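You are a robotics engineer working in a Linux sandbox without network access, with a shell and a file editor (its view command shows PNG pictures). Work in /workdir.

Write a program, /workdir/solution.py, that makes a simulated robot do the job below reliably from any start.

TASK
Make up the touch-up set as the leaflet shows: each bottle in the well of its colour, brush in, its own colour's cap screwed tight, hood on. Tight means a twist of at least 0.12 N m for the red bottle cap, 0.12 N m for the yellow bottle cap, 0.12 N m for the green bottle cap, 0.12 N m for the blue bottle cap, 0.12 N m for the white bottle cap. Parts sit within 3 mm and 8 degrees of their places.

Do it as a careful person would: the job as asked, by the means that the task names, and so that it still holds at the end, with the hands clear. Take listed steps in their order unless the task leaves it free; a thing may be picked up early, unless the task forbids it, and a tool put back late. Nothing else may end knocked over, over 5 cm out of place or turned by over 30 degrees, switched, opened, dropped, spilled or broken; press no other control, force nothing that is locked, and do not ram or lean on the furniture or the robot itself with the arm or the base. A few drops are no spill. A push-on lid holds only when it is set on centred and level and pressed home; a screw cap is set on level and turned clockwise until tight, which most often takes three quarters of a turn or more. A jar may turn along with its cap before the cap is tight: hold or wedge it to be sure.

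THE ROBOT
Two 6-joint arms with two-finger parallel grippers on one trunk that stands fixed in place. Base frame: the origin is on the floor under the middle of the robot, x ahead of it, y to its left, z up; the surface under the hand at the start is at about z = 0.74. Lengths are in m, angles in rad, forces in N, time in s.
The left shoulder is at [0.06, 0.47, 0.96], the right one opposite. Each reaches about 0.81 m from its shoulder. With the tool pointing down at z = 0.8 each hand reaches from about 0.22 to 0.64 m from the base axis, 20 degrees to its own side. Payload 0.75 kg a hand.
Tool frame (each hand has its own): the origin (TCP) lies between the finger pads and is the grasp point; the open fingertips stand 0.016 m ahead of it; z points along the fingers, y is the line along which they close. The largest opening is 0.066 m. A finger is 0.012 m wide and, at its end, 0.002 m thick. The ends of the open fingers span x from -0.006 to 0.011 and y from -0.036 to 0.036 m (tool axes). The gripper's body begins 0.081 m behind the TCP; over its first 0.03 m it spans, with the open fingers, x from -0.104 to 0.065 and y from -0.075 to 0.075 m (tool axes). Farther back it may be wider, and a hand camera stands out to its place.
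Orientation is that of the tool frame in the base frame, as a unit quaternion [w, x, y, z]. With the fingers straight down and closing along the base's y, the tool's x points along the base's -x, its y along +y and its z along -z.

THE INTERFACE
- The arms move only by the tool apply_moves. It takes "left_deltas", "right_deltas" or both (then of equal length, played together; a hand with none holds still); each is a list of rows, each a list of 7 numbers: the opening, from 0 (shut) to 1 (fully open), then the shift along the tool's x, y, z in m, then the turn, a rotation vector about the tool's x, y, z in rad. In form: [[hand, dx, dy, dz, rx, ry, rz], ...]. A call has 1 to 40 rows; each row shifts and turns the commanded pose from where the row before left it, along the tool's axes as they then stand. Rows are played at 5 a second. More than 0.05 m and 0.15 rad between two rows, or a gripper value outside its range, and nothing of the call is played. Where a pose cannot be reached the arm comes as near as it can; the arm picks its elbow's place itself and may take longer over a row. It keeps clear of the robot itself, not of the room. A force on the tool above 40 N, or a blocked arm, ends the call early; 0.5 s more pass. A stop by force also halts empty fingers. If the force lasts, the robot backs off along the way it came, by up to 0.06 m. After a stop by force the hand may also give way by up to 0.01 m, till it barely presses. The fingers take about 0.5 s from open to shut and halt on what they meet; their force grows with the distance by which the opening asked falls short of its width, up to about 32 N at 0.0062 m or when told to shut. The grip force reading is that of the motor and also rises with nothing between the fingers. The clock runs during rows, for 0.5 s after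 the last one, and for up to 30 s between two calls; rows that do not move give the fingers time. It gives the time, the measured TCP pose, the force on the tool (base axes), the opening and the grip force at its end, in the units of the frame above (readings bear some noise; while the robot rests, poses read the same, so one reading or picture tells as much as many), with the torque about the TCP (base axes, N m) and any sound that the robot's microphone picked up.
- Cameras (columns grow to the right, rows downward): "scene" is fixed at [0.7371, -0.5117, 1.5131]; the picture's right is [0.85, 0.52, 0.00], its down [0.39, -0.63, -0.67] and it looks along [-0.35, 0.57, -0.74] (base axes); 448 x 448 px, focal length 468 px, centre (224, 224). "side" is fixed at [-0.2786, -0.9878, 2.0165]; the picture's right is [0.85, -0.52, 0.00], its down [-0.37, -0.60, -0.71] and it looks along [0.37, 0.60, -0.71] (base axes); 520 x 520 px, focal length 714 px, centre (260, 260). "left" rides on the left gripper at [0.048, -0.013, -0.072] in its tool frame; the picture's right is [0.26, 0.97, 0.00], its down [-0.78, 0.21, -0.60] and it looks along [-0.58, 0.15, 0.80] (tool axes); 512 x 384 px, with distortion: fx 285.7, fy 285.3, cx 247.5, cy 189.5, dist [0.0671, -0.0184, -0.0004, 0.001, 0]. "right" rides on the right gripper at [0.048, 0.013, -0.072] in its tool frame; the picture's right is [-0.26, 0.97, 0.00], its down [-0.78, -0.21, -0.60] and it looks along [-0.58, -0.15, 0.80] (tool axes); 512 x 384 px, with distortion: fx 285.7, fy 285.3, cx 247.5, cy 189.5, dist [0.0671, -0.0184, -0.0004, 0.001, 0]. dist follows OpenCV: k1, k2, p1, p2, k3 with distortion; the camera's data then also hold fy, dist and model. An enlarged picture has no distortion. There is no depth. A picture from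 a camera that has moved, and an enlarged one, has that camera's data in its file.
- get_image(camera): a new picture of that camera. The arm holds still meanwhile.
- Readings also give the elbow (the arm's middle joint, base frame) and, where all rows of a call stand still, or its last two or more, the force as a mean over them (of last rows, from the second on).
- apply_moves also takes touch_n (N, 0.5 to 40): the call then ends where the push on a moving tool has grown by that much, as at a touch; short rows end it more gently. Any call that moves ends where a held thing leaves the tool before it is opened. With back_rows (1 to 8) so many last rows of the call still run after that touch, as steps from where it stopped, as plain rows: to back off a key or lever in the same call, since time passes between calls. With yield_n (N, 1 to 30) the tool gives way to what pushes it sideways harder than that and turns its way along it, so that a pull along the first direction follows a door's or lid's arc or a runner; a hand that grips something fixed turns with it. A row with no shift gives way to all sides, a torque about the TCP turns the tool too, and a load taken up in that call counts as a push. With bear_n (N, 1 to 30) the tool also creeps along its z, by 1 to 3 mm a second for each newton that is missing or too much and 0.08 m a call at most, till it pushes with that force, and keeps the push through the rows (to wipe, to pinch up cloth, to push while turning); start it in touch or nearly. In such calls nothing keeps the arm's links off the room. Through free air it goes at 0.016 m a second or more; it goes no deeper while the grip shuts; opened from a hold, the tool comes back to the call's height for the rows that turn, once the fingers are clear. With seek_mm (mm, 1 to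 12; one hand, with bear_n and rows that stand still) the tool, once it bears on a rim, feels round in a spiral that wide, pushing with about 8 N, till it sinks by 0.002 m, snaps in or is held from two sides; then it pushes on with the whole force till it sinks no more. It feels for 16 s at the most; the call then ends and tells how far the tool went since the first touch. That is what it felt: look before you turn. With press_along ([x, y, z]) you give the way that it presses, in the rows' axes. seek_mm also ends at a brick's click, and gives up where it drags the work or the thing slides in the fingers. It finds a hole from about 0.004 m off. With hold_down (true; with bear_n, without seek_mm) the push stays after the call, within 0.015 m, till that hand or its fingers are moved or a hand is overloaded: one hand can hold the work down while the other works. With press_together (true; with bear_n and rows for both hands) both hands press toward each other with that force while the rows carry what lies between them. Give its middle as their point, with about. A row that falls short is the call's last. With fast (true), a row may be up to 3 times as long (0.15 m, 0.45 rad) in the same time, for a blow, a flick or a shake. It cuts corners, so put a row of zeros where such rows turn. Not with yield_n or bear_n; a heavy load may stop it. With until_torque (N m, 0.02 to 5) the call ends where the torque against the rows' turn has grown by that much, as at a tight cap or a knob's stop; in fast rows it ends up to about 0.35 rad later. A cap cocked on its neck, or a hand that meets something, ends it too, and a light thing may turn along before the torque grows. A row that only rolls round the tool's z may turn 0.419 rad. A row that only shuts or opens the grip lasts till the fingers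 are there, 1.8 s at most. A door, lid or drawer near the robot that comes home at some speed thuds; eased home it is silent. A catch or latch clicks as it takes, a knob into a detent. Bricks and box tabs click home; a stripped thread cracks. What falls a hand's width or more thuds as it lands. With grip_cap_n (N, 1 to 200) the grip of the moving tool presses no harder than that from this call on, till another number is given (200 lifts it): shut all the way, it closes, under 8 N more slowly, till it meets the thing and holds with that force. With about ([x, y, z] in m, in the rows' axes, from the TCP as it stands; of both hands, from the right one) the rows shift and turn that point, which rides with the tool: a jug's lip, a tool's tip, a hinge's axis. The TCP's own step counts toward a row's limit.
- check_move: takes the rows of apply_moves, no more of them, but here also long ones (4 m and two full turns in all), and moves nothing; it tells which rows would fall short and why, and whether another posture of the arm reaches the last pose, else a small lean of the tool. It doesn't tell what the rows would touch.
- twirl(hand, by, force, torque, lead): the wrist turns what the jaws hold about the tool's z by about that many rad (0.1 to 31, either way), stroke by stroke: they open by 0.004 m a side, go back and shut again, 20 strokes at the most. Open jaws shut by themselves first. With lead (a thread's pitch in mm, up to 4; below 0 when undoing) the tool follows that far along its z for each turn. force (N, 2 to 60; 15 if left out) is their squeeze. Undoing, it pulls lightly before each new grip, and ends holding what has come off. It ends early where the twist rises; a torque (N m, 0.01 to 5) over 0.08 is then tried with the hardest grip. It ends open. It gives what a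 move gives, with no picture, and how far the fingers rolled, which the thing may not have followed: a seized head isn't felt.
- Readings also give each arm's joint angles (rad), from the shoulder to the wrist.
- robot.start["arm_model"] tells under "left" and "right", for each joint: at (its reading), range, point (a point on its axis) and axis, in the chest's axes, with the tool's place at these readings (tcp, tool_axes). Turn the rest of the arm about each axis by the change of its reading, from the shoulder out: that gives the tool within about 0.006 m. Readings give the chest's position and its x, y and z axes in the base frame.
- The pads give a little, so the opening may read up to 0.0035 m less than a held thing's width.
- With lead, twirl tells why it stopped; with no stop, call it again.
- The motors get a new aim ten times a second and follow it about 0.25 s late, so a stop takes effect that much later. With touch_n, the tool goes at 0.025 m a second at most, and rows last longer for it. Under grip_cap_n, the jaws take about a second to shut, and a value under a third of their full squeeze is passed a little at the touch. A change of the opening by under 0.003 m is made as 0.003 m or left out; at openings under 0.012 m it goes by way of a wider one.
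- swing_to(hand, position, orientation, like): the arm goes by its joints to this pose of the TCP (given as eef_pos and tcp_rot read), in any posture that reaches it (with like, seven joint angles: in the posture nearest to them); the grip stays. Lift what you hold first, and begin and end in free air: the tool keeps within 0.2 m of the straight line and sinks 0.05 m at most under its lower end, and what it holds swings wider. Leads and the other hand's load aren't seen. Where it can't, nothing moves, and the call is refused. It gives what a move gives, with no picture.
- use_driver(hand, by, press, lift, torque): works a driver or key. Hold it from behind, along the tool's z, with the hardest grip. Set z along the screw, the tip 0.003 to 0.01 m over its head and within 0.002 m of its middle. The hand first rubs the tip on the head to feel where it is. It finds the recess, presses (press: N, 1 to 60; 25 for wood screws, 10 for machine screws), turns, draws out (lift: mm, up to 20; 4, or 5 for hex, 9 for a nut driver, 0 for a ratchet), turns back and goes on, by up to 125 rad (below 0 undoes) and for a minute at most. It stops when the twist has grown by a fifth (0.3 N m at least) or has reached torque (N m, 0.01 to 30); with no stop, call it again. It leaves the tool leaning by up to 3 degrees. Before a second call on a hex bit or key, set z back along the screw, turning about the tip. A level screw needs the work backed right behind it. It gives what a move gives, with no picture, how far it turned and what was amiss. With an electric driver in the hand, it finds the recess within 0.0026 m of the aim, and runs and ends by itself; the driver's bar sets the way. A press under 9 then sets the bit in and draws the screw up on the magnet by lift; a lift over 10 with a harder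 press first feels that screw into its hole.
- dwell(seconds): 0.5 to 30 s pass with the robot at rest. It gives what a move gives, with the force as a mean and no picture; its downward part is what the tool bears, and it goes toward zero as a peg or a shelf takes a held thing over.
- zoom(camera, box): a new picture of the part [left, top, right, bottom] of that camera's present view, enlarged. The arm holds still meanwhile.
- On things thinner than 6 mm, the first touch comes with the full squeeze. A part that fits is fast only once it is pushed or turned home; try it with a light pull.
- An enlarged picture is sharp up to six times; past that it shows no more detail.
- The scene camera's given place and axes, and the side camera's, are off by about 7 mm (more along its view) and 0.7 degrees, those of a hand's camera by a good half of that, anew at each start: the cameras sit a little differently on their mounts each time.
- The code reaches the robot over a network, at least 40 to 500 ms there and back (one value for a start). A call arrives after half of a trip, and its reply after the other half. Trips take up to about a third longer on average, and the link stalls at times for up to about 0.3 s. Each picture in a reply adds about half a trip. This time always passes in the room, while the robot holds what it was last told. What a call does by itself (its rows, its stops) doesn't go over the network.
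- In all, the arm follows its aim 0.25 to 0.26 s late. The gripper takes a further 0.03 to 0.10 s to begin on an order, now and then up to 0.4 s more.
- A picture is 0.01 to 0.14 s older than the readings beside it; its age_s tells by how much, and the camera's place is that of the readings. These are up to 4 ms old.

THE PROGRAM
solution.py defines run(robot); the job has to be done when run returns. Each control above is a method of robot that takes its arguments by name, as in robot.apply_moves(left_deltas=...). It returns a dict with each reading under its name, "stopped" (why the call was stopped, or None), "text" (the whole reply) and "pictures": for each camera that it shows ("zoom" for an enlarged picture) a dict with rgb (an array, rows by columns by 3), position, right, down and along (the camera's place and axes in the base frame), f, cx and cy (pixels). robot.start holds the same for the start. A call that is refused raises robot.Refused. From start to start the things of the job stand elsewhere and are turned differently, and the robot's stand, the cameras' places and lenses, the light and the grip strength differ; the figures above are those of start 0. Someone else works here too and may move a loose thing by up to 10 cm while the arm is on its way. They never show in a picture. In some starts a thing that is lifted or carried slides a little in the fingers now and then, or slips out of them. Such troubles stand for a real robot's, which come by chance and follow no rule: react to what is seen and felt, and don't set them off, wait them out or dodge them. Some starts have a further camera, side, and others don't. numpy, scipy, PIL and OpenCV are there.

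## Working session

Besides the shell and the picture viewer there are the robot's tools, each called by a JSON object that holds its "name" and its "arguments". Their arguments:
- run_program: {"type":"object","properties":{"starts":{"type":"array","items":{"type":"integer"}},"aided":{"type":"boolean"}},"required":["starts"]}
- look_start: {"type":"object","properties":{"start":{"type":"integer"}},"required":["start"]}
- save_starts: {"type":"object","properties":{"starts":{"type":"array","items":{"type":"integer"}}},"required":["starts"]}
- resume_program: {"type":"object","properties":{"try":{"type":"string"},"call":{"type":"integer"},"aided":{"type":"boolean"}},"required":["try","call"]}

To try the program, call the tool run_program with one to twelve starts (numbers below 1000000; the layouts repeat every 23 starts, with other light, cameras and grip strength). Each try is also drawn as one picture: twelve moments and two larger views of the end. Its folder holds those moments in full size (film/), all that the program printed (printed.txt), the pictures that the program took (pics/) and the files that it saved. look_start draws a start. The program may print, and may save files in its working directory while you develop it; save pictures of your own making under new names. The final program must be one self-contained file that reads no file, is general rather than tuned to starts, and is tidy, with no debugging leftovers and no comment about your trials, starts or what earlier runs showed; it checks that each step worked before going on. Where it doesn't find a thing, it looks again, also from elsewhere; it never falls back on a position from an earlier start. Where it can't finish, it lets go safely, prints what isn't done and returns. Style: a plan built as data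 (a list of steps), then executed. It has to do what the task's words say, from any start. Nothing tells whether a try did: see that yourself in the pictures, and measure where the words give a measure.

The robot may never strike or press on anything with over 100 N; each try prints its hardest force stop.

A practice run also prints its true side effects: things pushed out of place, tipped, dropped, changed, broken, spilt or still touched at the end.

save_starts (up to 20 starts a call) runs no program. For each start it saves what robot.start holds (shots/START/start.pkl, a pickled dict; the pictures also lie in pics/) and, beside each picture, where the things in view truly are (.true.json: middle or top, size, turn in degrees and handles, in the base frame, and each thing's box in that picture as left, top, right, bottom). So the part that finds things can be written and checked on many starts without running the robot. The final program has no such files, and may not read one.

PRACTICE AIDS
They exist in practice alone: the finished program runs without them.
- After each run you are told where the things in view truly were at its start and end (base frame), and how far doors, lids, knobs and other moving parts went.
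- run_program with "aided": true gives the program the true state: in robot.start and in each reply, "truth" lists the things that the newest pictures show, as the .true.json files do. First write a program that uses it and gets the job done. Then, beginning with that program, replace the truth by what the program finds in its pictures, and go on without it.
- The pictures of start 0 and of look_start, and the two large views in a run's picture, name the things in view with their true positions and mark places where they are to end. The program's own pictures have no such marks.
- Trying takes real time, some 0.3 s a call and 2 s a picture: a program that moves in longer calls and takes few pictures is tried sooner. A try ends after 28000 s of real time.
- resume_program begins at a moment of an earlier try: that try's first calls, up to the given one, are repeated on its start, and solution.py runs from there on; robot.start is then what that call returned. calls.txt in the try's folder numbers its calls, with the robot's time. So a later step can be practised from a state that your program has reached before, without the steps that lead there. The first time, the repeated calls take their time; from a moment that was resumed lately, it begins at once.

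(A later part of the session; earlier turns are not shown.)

```bash
cd /workdir && ls && wc -l src/*.py
```

```text
__pycache__
pics
runs
shots
sol.py
solution.py
src
start0
tools
view
    21 src/00_head.py
   135 src/10_geometry.py
   106 src/20_shapes.py
   259 src/30_vision.py
   204 src/40_arm.py
    76 src/50_calibration.py
   249 src/60_world.py
   238 src/62_finding.py
    56 src/63_marks.py
   106 src/65_survey.py
   212 src/70_plan.py
   189 src/80_hands.py
   293 src/90_job.py
  2144 total
```

```bash
cd /workdir && cat src/90_job.py
```

```text
# ---------------------------------------------------------------- the steps of the job

SEATS = {'bottle': 10, 'brush': 23.2, 'cap': 42, 'hood': 31}        # heights of the middles over the tray's top, mm
LET_GO = {'bottle': 0, 'brush': 0.002, 'cap': 0.005, 'hood': 0}     # how far over its seat each kind is let go
MOUTHS = {'bottle': 0.0185, 'brush': 0.040, 'cap': 0.017, 'hood': 0.075}    # and the height over that at which it enters
FEELERS = np.array([(0, 0, 0), (0, 0, 0), (0, 2, 0), (0, -2, 0), (2, 0, 0), (-2, 0, 0), (3, 3, 0), (-3, -3, 0), (3, -3, 0), (-3, 3, 0)]) * MM
# The hood's way down: its height (mm), how far the low wall stands out from the tray (mm), and its tip (degrees).
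HOOD_WAY = [(36, 2, 6), (25, 3.5, 11), (14, 3.5, 11), (14, -5, 11), (11, -5, 0), (-1.5, 0, 0)]
THREAD_PITCH = 2.4 * MM
PRESS = -0.5 * Z


def seat_of(world, kind, well):
    """Where a thing belongs. A bottle's label, on its -y side, faces the robot."""
    y = 0 if kind == 'hood' else (COLOURS.index(well) - 2) * WELL_PITCH
    seat = world.tray @ frame(turn(Z * -np.pi / 2 * (kind == 'bottle')), np.array([0, y, SEATS[kind]]) * MM)
    if kind in ('brush', 'cap'):
        seat[:2, 3] = carry(world.at_well('bottle', well).pose, 0.028 * Z)[:2]
    return seat


def take_bearings(world, arm, well, end):
    """Look at the held thing and at what it goes onto. Returns the pose in which to let it go."""
    kind = arm.held.kind
    sight_load(world, arm)
    world.calibration.settle()
    world.sight_tray(world.look(arm))
    if kind in ('brush', 'cap'):
        bottle = world.at_well('bottle', well)
        locate(world, bottle, [look_at(world, arm, bottle)], 2)
    return frame(end[:3, :3], seat_of(world, kind, well)[:3, 3] + Z * LET_GO[kind])


def steer(arm, pose, **options):
    """Bring the held thing to a pose. Returns by how much it is off."""
    arm.slide(pose @ inv(arm.held.in_hand), 0.008, **options)
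    miss = (arm.pose @ arm.held.in_hand)[:3, 3] - pose[:3, 3]
    TRACE('steer', None, (), f'z {(pose[2, 3] - TRAY_Z) / MM - SEATS[arm.held.kind]:.0f} miss {(miss / MM).round(1)} F {arm.force}')
    return miss


def lower(world, arm, well, end, play=0.0045):
    """Lower the held thing straight down to within `play` of its place, which is returned.
    Where it lands on a rim, it is lifted and tried again a little to one side."""
    thing, trim = arm.held, 0 * Z
    mouth = MOUTHS[thing.kind]
    for feeler in FEELERS:
        goal = take_bearings(world, arm, well, end)
        trim -= 0.4 * (steer(arm, shift(trim + feeler + Z * (mouth + 0.005)) @ goal) + trim) * (1, 1, 0)
        for height, allowed in ((mouth - 0.008, 0.0045), (-0.0015, play)):
            short = steer(arm, shift(trim + feeler + Z * height) @ goal, force=PRESS)[2]
            if short > allowed + 0.003 * (arm.force[2] < 6):
                break
        else:
            return goal
        steer(arm, shift(trim + feeler + Z * (max(height + short, mouth) + 0.02)) @ goal)
    raise Trouble(f'the {thing.name} would not go in')


def lower_cap(world, arm, well, end):
    """Lower a cap over the brush; where it then rides on the neck's rim, circle it in. It is not lifted, as it may have caught."""
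    goal, cap = lower(world, arm, well, end, 0.011), arm.held
    spiral = [shift(level(0.9 * k) * 0.004 * (1 - k / 22) - 0.001 * Z) @ goal @ inv(cap.in_hand) for k in range(23)]
    for _ in range(3):
        TRACE('cap', None, (), ((arm.pose @ cap.in_hand)[:3, 3] - goal[:3, 3]).round(4) / MM)
        if (arm.pose @ cap.in_hand)[2, 3] > goal[2, 3] + 0.0022 and (stopped := arm.follow(arm.joints_at(spiral), force=PRESS)):
            raise Trouble(f'the {arm.side} arm stopped: {stopped}')


def lower_hood(world, arm, well, end):
    """Tip the hood, let one long wall down beside the tray, draw it against the tray, level the hood and set it down."""
    hood = arm.held

    def way(goal, side):
        seat = frame(world.tray[:3, :3], goal[:3, 3])
        return [seat @ shift(np.array([side * out, 0, height]) * MM) @ spin(Y * side * tip * DEG, np.array([side * 26, 0, -49.5]) * MM)
                @ inv(seat) @ goal for height, out, tip in HOOD_WAY]

    for feeler in FEELERS[:4]:
        goal = take_bearings(world, arm, well, end)
        steer(arm, raised(goal, 0.04))
        sight_load(world, arm)
        sides = sorted((way(shift(feeler) @ goal, side) for side in (1, -1)), key=lambda poses: posture_cost(arm, poses[2] @ inv(hood.in_hand)))
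        first, second, *between, last = sides[0]
        steer(arm, first)
        trim = -0.6 * steer(arm, second)
        for pose in between:
            steer(arm, shift(trim) @ pose)
        if steer(arm, shift(trim * (1, 1, 0)) @ last, force=PRESS)[2] < 0.0115:
            return
        steer(arm, raised(goal, 0.045))
    raise Trouble('the hood would not go on')


def is_seated(world, thing, well, views):
    """Whether the views show a thing at rest in its seat, or a cap on its way there."""
    seat, bottle = seat_of(world, thing.kind, well), world.at_well('bottle', well)
    if not views or thing.kind == 'brush' and any(mouth_shows(view, bottle.pose, [], 27.8, 7.5) > 1 for view in views):
        return False
    for height in (LET_GO['cap'], 0) if thing.kind == 'cap' else (0,):
        thing.pose = raised(seat, height)
        seen = locate(world, thing, views, 3, *(8, 9) * (thing.kind == 'hood'))
        if seen and length(gap(raised(seat, height), thing.pose)[:3] * (0.6, 0.6, 1)) < 3.5 * MM:
            return True
    return False


def bring(world, thing, well, set_in=lower):
    """Fetch a thing, set it into its seat, let go and look whether it is there."""
    seat = seat_of(world, thing.kind, well)
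    make_way(world, thing, seat)
    arm, end = fetch(world, thing, raised(seat, LET_GO[thing.kind]))
    world.travel(arm, raised(end, MOUTHS[thing.kind] + 0.025) @ inv(thing.in_hand))
    set_in(world, arm, well, end)
    release(world, arm)
    plain = thing.kind != 'hood' and is_seated(world, thing, well, [look_at(world, arm, thing)])
    if not plain and not is_seated(world, thing, well, world.close_views(carry(end, CORES[thing.kind] * MM * Z), 45)):
        raise Trouble(f'the {thing.name} is not in its place')
    thing.home = well


def the(world, kind, colour):
    for thing in world.things:
        if (thing.kind, thing.colour) == (kind, colour):
            return thing
    raise Trouble(f'found no {colour} {kind}')


def seat_bottle(world, well):
    bottle = the(world, 'bottle', well)
    for _ in range(4):
        if not bottle.home or bottle.pose[0, 1] < 0.9:
            bring(world, bottle, well)
        if not bottle.oriented:
            orient(world, bottle, [])
        if bottle.pose[0, 1] > 0.9:
            return
    raise Trouble(f'the label of the {bottle.name} is not at the front')


def seat_brush(world, well):
    if not world.at_well('brush', well):
        brushes, seat = [thing for thing in world.loose() if thing.kind == 'brush'], seat_of(world, 'brush', well)
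        if not brushes:
            raise Trouble('found no brush')
        bring(world, min(brushes, key=lambda brush: effort(world, brush, seat)), well)


def stroke(world, arm, cap, grips, torque=5.0, first=0):
    """Take hold of a cap at the grip `first`, turn it back to the beginning of the grips and then through them, following its thread,
    till the twist has grown by `torque`; then let go. Returns the clockwise angle gained, and whether the twist ended the stroke."""
    arm.grip(0)
    if abs(arm.width - CAP_WIDTH + 0.0015) > 0.002:
        raise Trouble(f'lost the grip on the {cap.name}')
    way, before = np.sign(wrap(heading(grips[0][:3, 1]) - heading(grips[1][:3, 1]))), heading(arm.pose[:3, 1])
    lead = np.array([shift(Z * way * THREAD_PITCH * (first - k) * STROKE_STEP / (2 * np.pi)) for k in range(len(grips))])
    path = arm.joints_at(lead @ cap.pose @ grips)
    arm.follow(path[:first][::-1], force=PRESS)
    stopped = arm.follow(path[1:], force=PRESS, until_torque=torque)
    angle = wrap(before - heading(arm.pose[:3, 1]) - 2 * way) + 2 * way
    TRACE('stroke', None, (), f'{angle / DEG:.0f} of {(len(grips) - 1) * 7.5} from {first} {stopped and stopped[:40]} w {arm.width / MM:.1f} T {arm.torque} F {arm.force} h {(cap.at[2] - TRAY_Z) / MM - 42:.1f}')
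    arm.grip(CAP_WIDTH + 2 * SPARE)
    cap.pose = raised(cap.pose, max(-THREAD_PITCH * angle / (2 * np.pi), seat_of(world, 'cap', cap.home)[2, 3] - cap.at[2]))
    return angle, stopped is not None and 'torque' in stopped


def wind(world, arm, cap, grips):
    """Turn a cap, stroke by stroke, till its twist stops the hand three times running. It may bind short of its seat:
    so after the first stop it is eased and tightened afresh, and after the second it is tried harder.
    A cap that binds while it still stands high is once turned back a whole stroke."""
    def regrip(now, then):
        arm.follow(arm.joints_at(cap.pose @ grips[np.linspace(now, then, abs(now - then) + 1).round().astype(int)]))

    turned, stops, stalls, first, turned_back = 0.0, 0, 0, 0, False
    while turned < 9 * np.pi:
        angle, twisted = stroke(world, arm, cap, grips[:first + 7] if stops else grips, 0.2 if stops > 1 else 0.14, first)
        stalled, now = twisted and angle < 30 * DEG, int(np.clip(first + angle / STROKE_STEP, 1, len(grips))) - 1
        turned, stops, stalls = turned + max(angle, 2 * STROKE_STEP), twisted * (stops + 1), stalls + stalled
        if not (stalled and (stops > 2 or stalls > 4)):
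            first = min(6, len(grips) - 3) if stops == 1 else 0
            regrip(now, first)
        elif turned_back or cap.at[2] < seat_of(world, 'cap', cap.home)[2, 3] + 0.003:
            return
        else:
            regrip(now, len(grips) - 1)
            stroke(world, arm, cap, grips[::-1])
            stops, stalls, first, turned_back = 0, 0, 0, True
    raise Trouble(f'the {cap.name} would not tighten')


def screw_cap(world, well):
    cap = the(world, 'cap', well)
    if not cap.home:
        bring(world, cap, well, lower_cap)
    arm, grips = plan_strokes(world, cap)
    world.use(arm)
    arm.opening = CAP_WIDTH + 2 * SPARE
    world.travel(arm, cap.pose @ grips[0] @ BACK_OFF)
    locate(world, cap, [look_at(world, arm, cap)], 3)
    TRACE('strokes', None, (), f'{arm.side} {len(grips)} tilt {np.arccos(-grips[0][2, 2]) / DEG:.0f}')
    arm.slide(cap.pose @ grips[0])
    wind(world, arm, cap, grips)
    arm.slide(arm.pose @ BACK_OFF)


def seat_hood(world, well):
    hood = the(world, 'hood', 'dark')
    if not hood.home:
        bring(world, hood, well, lower_hood)


def inspect(world, well):
    """Look what stands at a well, or over the tray, and put the world's list right."""
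    kinds = ('hood',) if well == 'tray' else ('bottle', 'cap', 'brush')
    views = world.close_views(carry(seat_of(world, kinds[0], well), Z * 0.03), 55)
    for kind in kinds:
        if kind == 'brush' and world.at_well('cap', well):
            break
        thing = world.at_well(kind, well) or Thing(kind, {'hood': 'dark', 'brush': 'white'}.get(kind, well), np.eye(4), home=well)
        world.things = [other for other in world.things if other is not thing]
        if (kind == kinds[0] or world.at_well('bottle', well)) and is_seated(world, thing, well, views):
            world.things.append(thing)
        elif kind == 'hood' and locate(world, thing, views, 8, 8, 9):       # it rides on the tray
            world.things.append(replace(thing, home=None))


def recover(world, well):
    """After a step has gone wrong: empty the hands and see afresh where everything is."""
    for arm in world.arms.values():
        free_hand(world, arm)
    world.things, world.unexplored = [thing for thing in world.things if thing.home], [ALL_THINGS]
    inspect(world, well)
    survey(world)


# ---------------------------------------------------------------- the plan

@dataclass(frozen=True)
class Step:
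    stage: int                  # as the leaflet orders them
    words: str
    action: object
    kind: str
    well: str


WELLS = ('green', 'blue', 'yellow', 'white', 'red')     # from the middle outward
PLAN = [*(Step(1, f'{well} bottle into its well', seat_bottle, 'bottle', well) for well in WELLS),
        *(Step(2, f'a brush into the {well} bottle', seat_brush, 'brush', well) for well in WELLS),
        *(Step(3, f'{well} cap screwed tight', screw_cap, 'cap', well) for well in WELLS),
        Step(4, 'hood on', seat_hood, 'hood', 'tray')]
TRIES = 5


def next_step(done, failures):
    """The step to take now: of the earliest stage, the one that has failed least, if all that goes under it is done."""
    ready = [step for step in PLAN if step not in done and failures[step] < TRIES
             and all(other in done for other in PLAN if other.stage < step.stage and step.well in (other.well, 'tray'))]
    return min(ready, key=lambda step: (step.stage, failures[step]), default=None)


def carry_out(world, done):
    setbacks, failures = (Trouble, world.robot.Refused), collections.Counter()
    while step := next_step(done, failures):
        TRACE('step', None, (), step.words)
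        try:
            step.action(world, step.well)
            done.add(step)
        except setbacks as setback:
            print(f'{step.words}: {setback}')
            TRACE('TROUBLE', None, (), f'{step.words}: {setback}')
            failures[step] += 1
            for _ in range(3):
                with contextlib.suppress(*setbacks):
                    recover(world, step.well)
                    break
            done -= {other for other in done if not world.at_well(other.kind, other.well)}


def run(robot):
    world, done = World(robot), set()
    try:
        set_up(world)
        survey(world)
        carry_out(world, done)
    except (Trouble, robot.Refused) as setback:
        print(f'Had to stop: {setback}')
    for arm in world.arms.values():
        with contextlib.suppress(Trouble, robot.Refused):
            free_hand(world, arm)
            world.park(arm)
    left = [step.words for step in PLAN if step not in done]
    print('Not done: ' + '; '.join(left) if left else 'All done.')
```

```bash
cd /workdir && cat src/40_arm.py
```

```text
# ---------------------------------------------------------------- the arm's joints

SIDES = {'left': 1, 'right': -1}
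UPPER_ARM, FOREARM, HAND = np.array([0.0596, 0, 0.2999]), 0.3, 0.1998
LOWEST = np.array([-1.9, -1.4, 0.60, -2.6, 0.33, -2.95])
HIGHEST = np.array([1.9, 1.19, 2.90, 2.6, 2.10, 2.95])
FULL_OPENING = 0.066
STIFFNESS = np.array([200, 285, 245, 40, 40, 10])       # N m per rad


def links(shoulder, q):
    """Each joint's axis and a point on it, and the tool's pose. Both arms count their angles as the right one does."""
    rot, at, axes, points = np.eye(3), shoulder, [], []
    for angle, axis, reach in zip(q, (Z, Y, Y, Z, Y, Z), (0 * Z, UPPER_ARM, FOREARM * Z, 0 * Z, HAND * Z, 0 * Z)):
        axes.append(rot @ axis)
        points.append(at)
        rot = rot @ turn(axis * angle)
        at = at + rot @ reach
    return np.array(axes), np.array(points), frame(rot, at)


def jacobian(shoulder, q, point=None):
    """The nudge of the tool, about the point or else its own origin, for a turn of each joint."""
    axes, points, tool = links(shoulder, q)
    return np.c_[np.cross(axes, (tool[:3, 3] if point is None else point) - points), axes].T


def joints_for(shoulder, poses):
    """Joint angles for one tool pose or many, with the elbow up and the wrist unflipped; not a number where out of reach."""
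    poses = np.asarray(poses)
    wrist = poses[..., :3, 3] - HAND * poses[..., :3, 2] - shoulder
    out, far, upper = np.hypot(wrist[..., 0], wrist[..., 1]), np.linalg.norm(wrist, axis=-1), length(UPPER_ARM)
    crook = np.arctan2(UPPER_ARM[0], UPPER_ARM[2])
    with np.errstate(invalid='ignore'):
        bend = np.arccos((far ** 2 - upper ** 2 - FOREARM ** 2) / (2 * upper * FOREARM))
    waist = np.arctan2(wrist[..., 1], wrist[..., 0])
    lift = np.arctan2(out, wrist[..., 2]) - np.arctan2(FOREARM * np.sin(bend), upper + FOREARM * np.cos(bend)) - crook
    pitch, zero = lift + bend + crook, np.zeros_like(waist)
    cw, sw, cp, sp = np.cos(waist), np.sin(waist), np.cos(pitch), np.sin(pitch)
    back = np.stack([np.stack([cw * cp, sw * cp, -sp], -1), np.stack([-sw, cw, zero], -1),
                     np.stack([cw * sp, sw * sp, cp], -1)], -2)
    m = back @ poses[..., :3, :3]
    return np.stack([waist, lift, bend + crook, np.arctan2(m[..., 1, 2], m[..., 0, 2]),
                     np.arccos(np.clip(m[..., 2, 2], -1, 1)), np.arctan2(m[..., 2, 1], -m[..., 2, 0])], -1)


def room_to_limits(q):
    """The least angle between any joint and the end of the range in which it works well."""
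    return np.nan_to_num(np.minimum(q - LOWEST, HIGHEST - q).min(-1), nan=-1.0)


def give(shoulder, q):
    """How far each joint sags under the arm's weight, and how far friction lets it trail its aim."""
    axes, points, tool = links(shoulder, q)
    hand = 8.3 * np.cross(carry(tool, (-0.012, 0, -0.12)) - points, -Z)
    arm = np.cross(8.8 * (points[2] - points[1]) + 4.0 * (points[3] - points[1]), -Z) @ axes[1]
    load = (hand * axes).sum(1) + arm * np.eye(6)[1]
    sag = load * (0, 3.3, 0.8, 6, 6, 0) + (0, 0, 3.5, 0, 0, 0)
    return sag * 0.001, (np.array([2.5, 10, 8, 3.5, 4.5, 4.5]) + abs(load) * (0, 1.1, 0, 0, 0, 0)) * 0.001


def eased(count):
    """Shares of a way for so many rows, setting out and arriving gently."""
    speed = np.minimum(np.minimum(np.arange(count) + 1.0, 0.75 * (count - np.arange(count)) - 0.35), 2)
    return np.cumsum(speed) / speed.sum()


class Trouble(Exception):
    """A step did not go as it should."""


class Cornered(Trouble):
    """The fingers can't get at a thing."""


class Arm:
    """One arm. Its poses and joint angles are the true ones: the readings plus the errors that calibration finds."""

    def __init__(self, robot, side):
        self.robot, self.side = robot, side
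        self.mounting = np.array([0.06, 0.47 * SIDES[side], 0.96])
        self.errors = np.zeros(15)                      # joints' zeros, the camera's mount, the shoulder's place
        self.habit = np.zeros((2, 6))                   # what each joint was seen to trail beyond `give`, falling and rising
        self.lean = np.zeros(6)                         # the side of its friction on which each joint rests
        self.opening = FULL_OPENING
        self.held, self.held_width, self.aim, self.aim_known = None, 0, None, False
        self.note(robot.start)
        self.told_mount = inv(links(self.mounting, self.reading)[2]) @ View(robot.start['pictures'][side]).told

    @property
    def shoulder(self):
        return self.mounting + self.errors[12:]

    @property
    def mount(self):
        return nudged(self.told_mount, self.errors[6:12])

    @property
    def joints(self):
        return self.reading + self.errors[:6]

    @property
    def pose(self):
        return self.pose_at(self.joints)

    def pose_at(self, joints):
        return links(self.shoulder, joints)[2]

    def joints_at(self, poses):
        return joints_for(self.shoulder, poses)

    def solids(self):
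        """A generous outline of the arm, for what it hides from a camera."""
        _, points, tool = links(self.shoulder, self.joints)
        joints, cube = [points[1] - 0.15 * Z, *points[1:4], carry(tool, -0.12 * Z)], corners(*[(-48, 48)] * 3)
        limbs = [(Piece(np.vstack([a + cube, b + cube])), np.eye(4)) for a, b in itertools.pairwise(joints)]
        hand = [block((-25, 25), (-80, 80), (-135, -70)), block((-112, 70), (-30, 30), (-145, -62))]
        return limbs + [(piece, tool) for piece in hand + finger_shape(self.width)]

    def note(self, reply):
        mirror = -SIDES[self.side]
        self.reading = np.array(reply[self.side + '_joint angles'])[[0, 1, 3, 4, 5, 6]] * (mirror, 1, 1, mirror, 1, mirror)
        self.width = reply[self.side + '_finger_gap']
        self.torque = np.array(reply[self.side + '_wrist_torque'])
        self.force = np.array(reply[self.side + '_contact_force'])
        self.reply = reply

    def note_camera(self, told):
        """A picture tells the arm's pose afresh."""
        slope = jacobian(self.mounting, self.reading)
        miss = gap(links(self.mounting, self.reading)[2], told @ inv(self.told_mount))
        self.reading = self.reading + np.linalg.solve(slope.T @ slope + 1e-4 * np.eye(6), slope.T @ miss)

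    def take_aim(self):
        """Give the motors a known aim that keeps the arm where it is."""
        self.aim, self.lean = self.reading - give(self.mounting, self.reading)[0], np.zeros(6)
        pose = links(self.mounting, self.aim)[2]
        x, y, z, w = Rotation.from_matrix(pose[:3, :3]).as_quat()
        try:
            self.note(self.robot.swing_to(hand=self.side, position=pose[:3, 3].tolist(), orientation=[w, x, y, z]))
        except self.robot.Refused:
            self.aim = self.reading
        self.aim_known = True

    def play(self, aims, **options):
        """Send the motors through these aims, a row or more for each. Returns why the robot stopped short, if it did."""
        rows, at = [], links(self.mounting, self.aim)[2]
        for aim in aims:
            whole = gap(at, links(self.mounting, aim)[2])
            parts = int(max(length(whole[:3]) / 0.047, length(whole[3:]) / 0.142)) + 1
            for k in range(1, parts + 1):
                pose = links(self.mounting, self.aim + (aim - self.aim) * k / parts)[2]
                step, at = inv(at) @ pose, pose
                rows.append([self.opening / FULL_OPENING, *step[:3, 3].tolist(), *turn_of(step[:3, :3]).tolist()])
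            self.aim = aim
        for k in range(0, len(rows), 40):
            self.note(self.robot.apply_moves(**{self.side + '_deltas': rows[k:k + 40]}, **options))
            if self.reply['stopped']:
                self.aim, self.lean, self.aim_known = self.reading, np.zeros(6), False
                return self.reply['stopped']
            if self.held and self.width < 0.4 * self.held_width:
                return 'the fingers are empty'
        return None

    def follow(self, path, force=None, **options):
        """Move through these joint angles, a row for each, aiming past them by the joints' sag and friction.
        With a force (N, base axes), the tool also bears that hard on what it meets."""
        if not np.isfinite(path).all():
            raise Trouble('out of reach')
        if not self.aim_known:
            self.take_aim()
        aims, start = [], self.reading
        edge = start
        for joints in path:
            wanted = joints - self.errors[:6]
            moving = abs(wanted - edge) > 0.0009
            self.lean = np.where(moving, np.sign(wanted - edge), self.lean)
            edge = np.where(moving, wanted, edge)
            sag, trail = give(self.mounting, wanted)
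            habit = np.where(self.lean > 0, self.habit[1], self.habit[0])
            aim = wanted - sag + trail * self.lean - habit
            if force is None:
                aims.append(np.where(edge != start, aim, self.aim))
            else:
                aims.append(aim + jacobian(self.shoulder, joints)[:3].T @ force / STIFFNESS)
        stopped = self.play(aims, **options)
        if force is None and not stopped:
            sure = abs(edge - start) > 0.004
            self.habit[(self.lean > 0).astype(int), np.arange(6)] += 0.3 * sure * np.clip(self.reading - wanted, -0.01, 0.01)
        return stopped

    def line(self, start, goal, stride=0.02):
        """Joint angles along the straight way between two poses."""
        whole = gap(start, goal)
        count = int(max(length(whole[:3]) / stride, length(whole[3:]) / (5 * stride)) + 2)
        return list(self.joints_at([nudged(start, whole * share) for share in eased(count)]))

    def slide(self, goal, stride=0.02, **options):
        if stopped := self.follow(self.line(self.pose, goal, stride), **options):
            raise Trouble(f'the {self.side} arm stopped: {stopped}')

    def grip(self, opening):
        self.opening = float(np.clip(opening, 0, FULL_OPENING))
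        self.play([self.aim])
```

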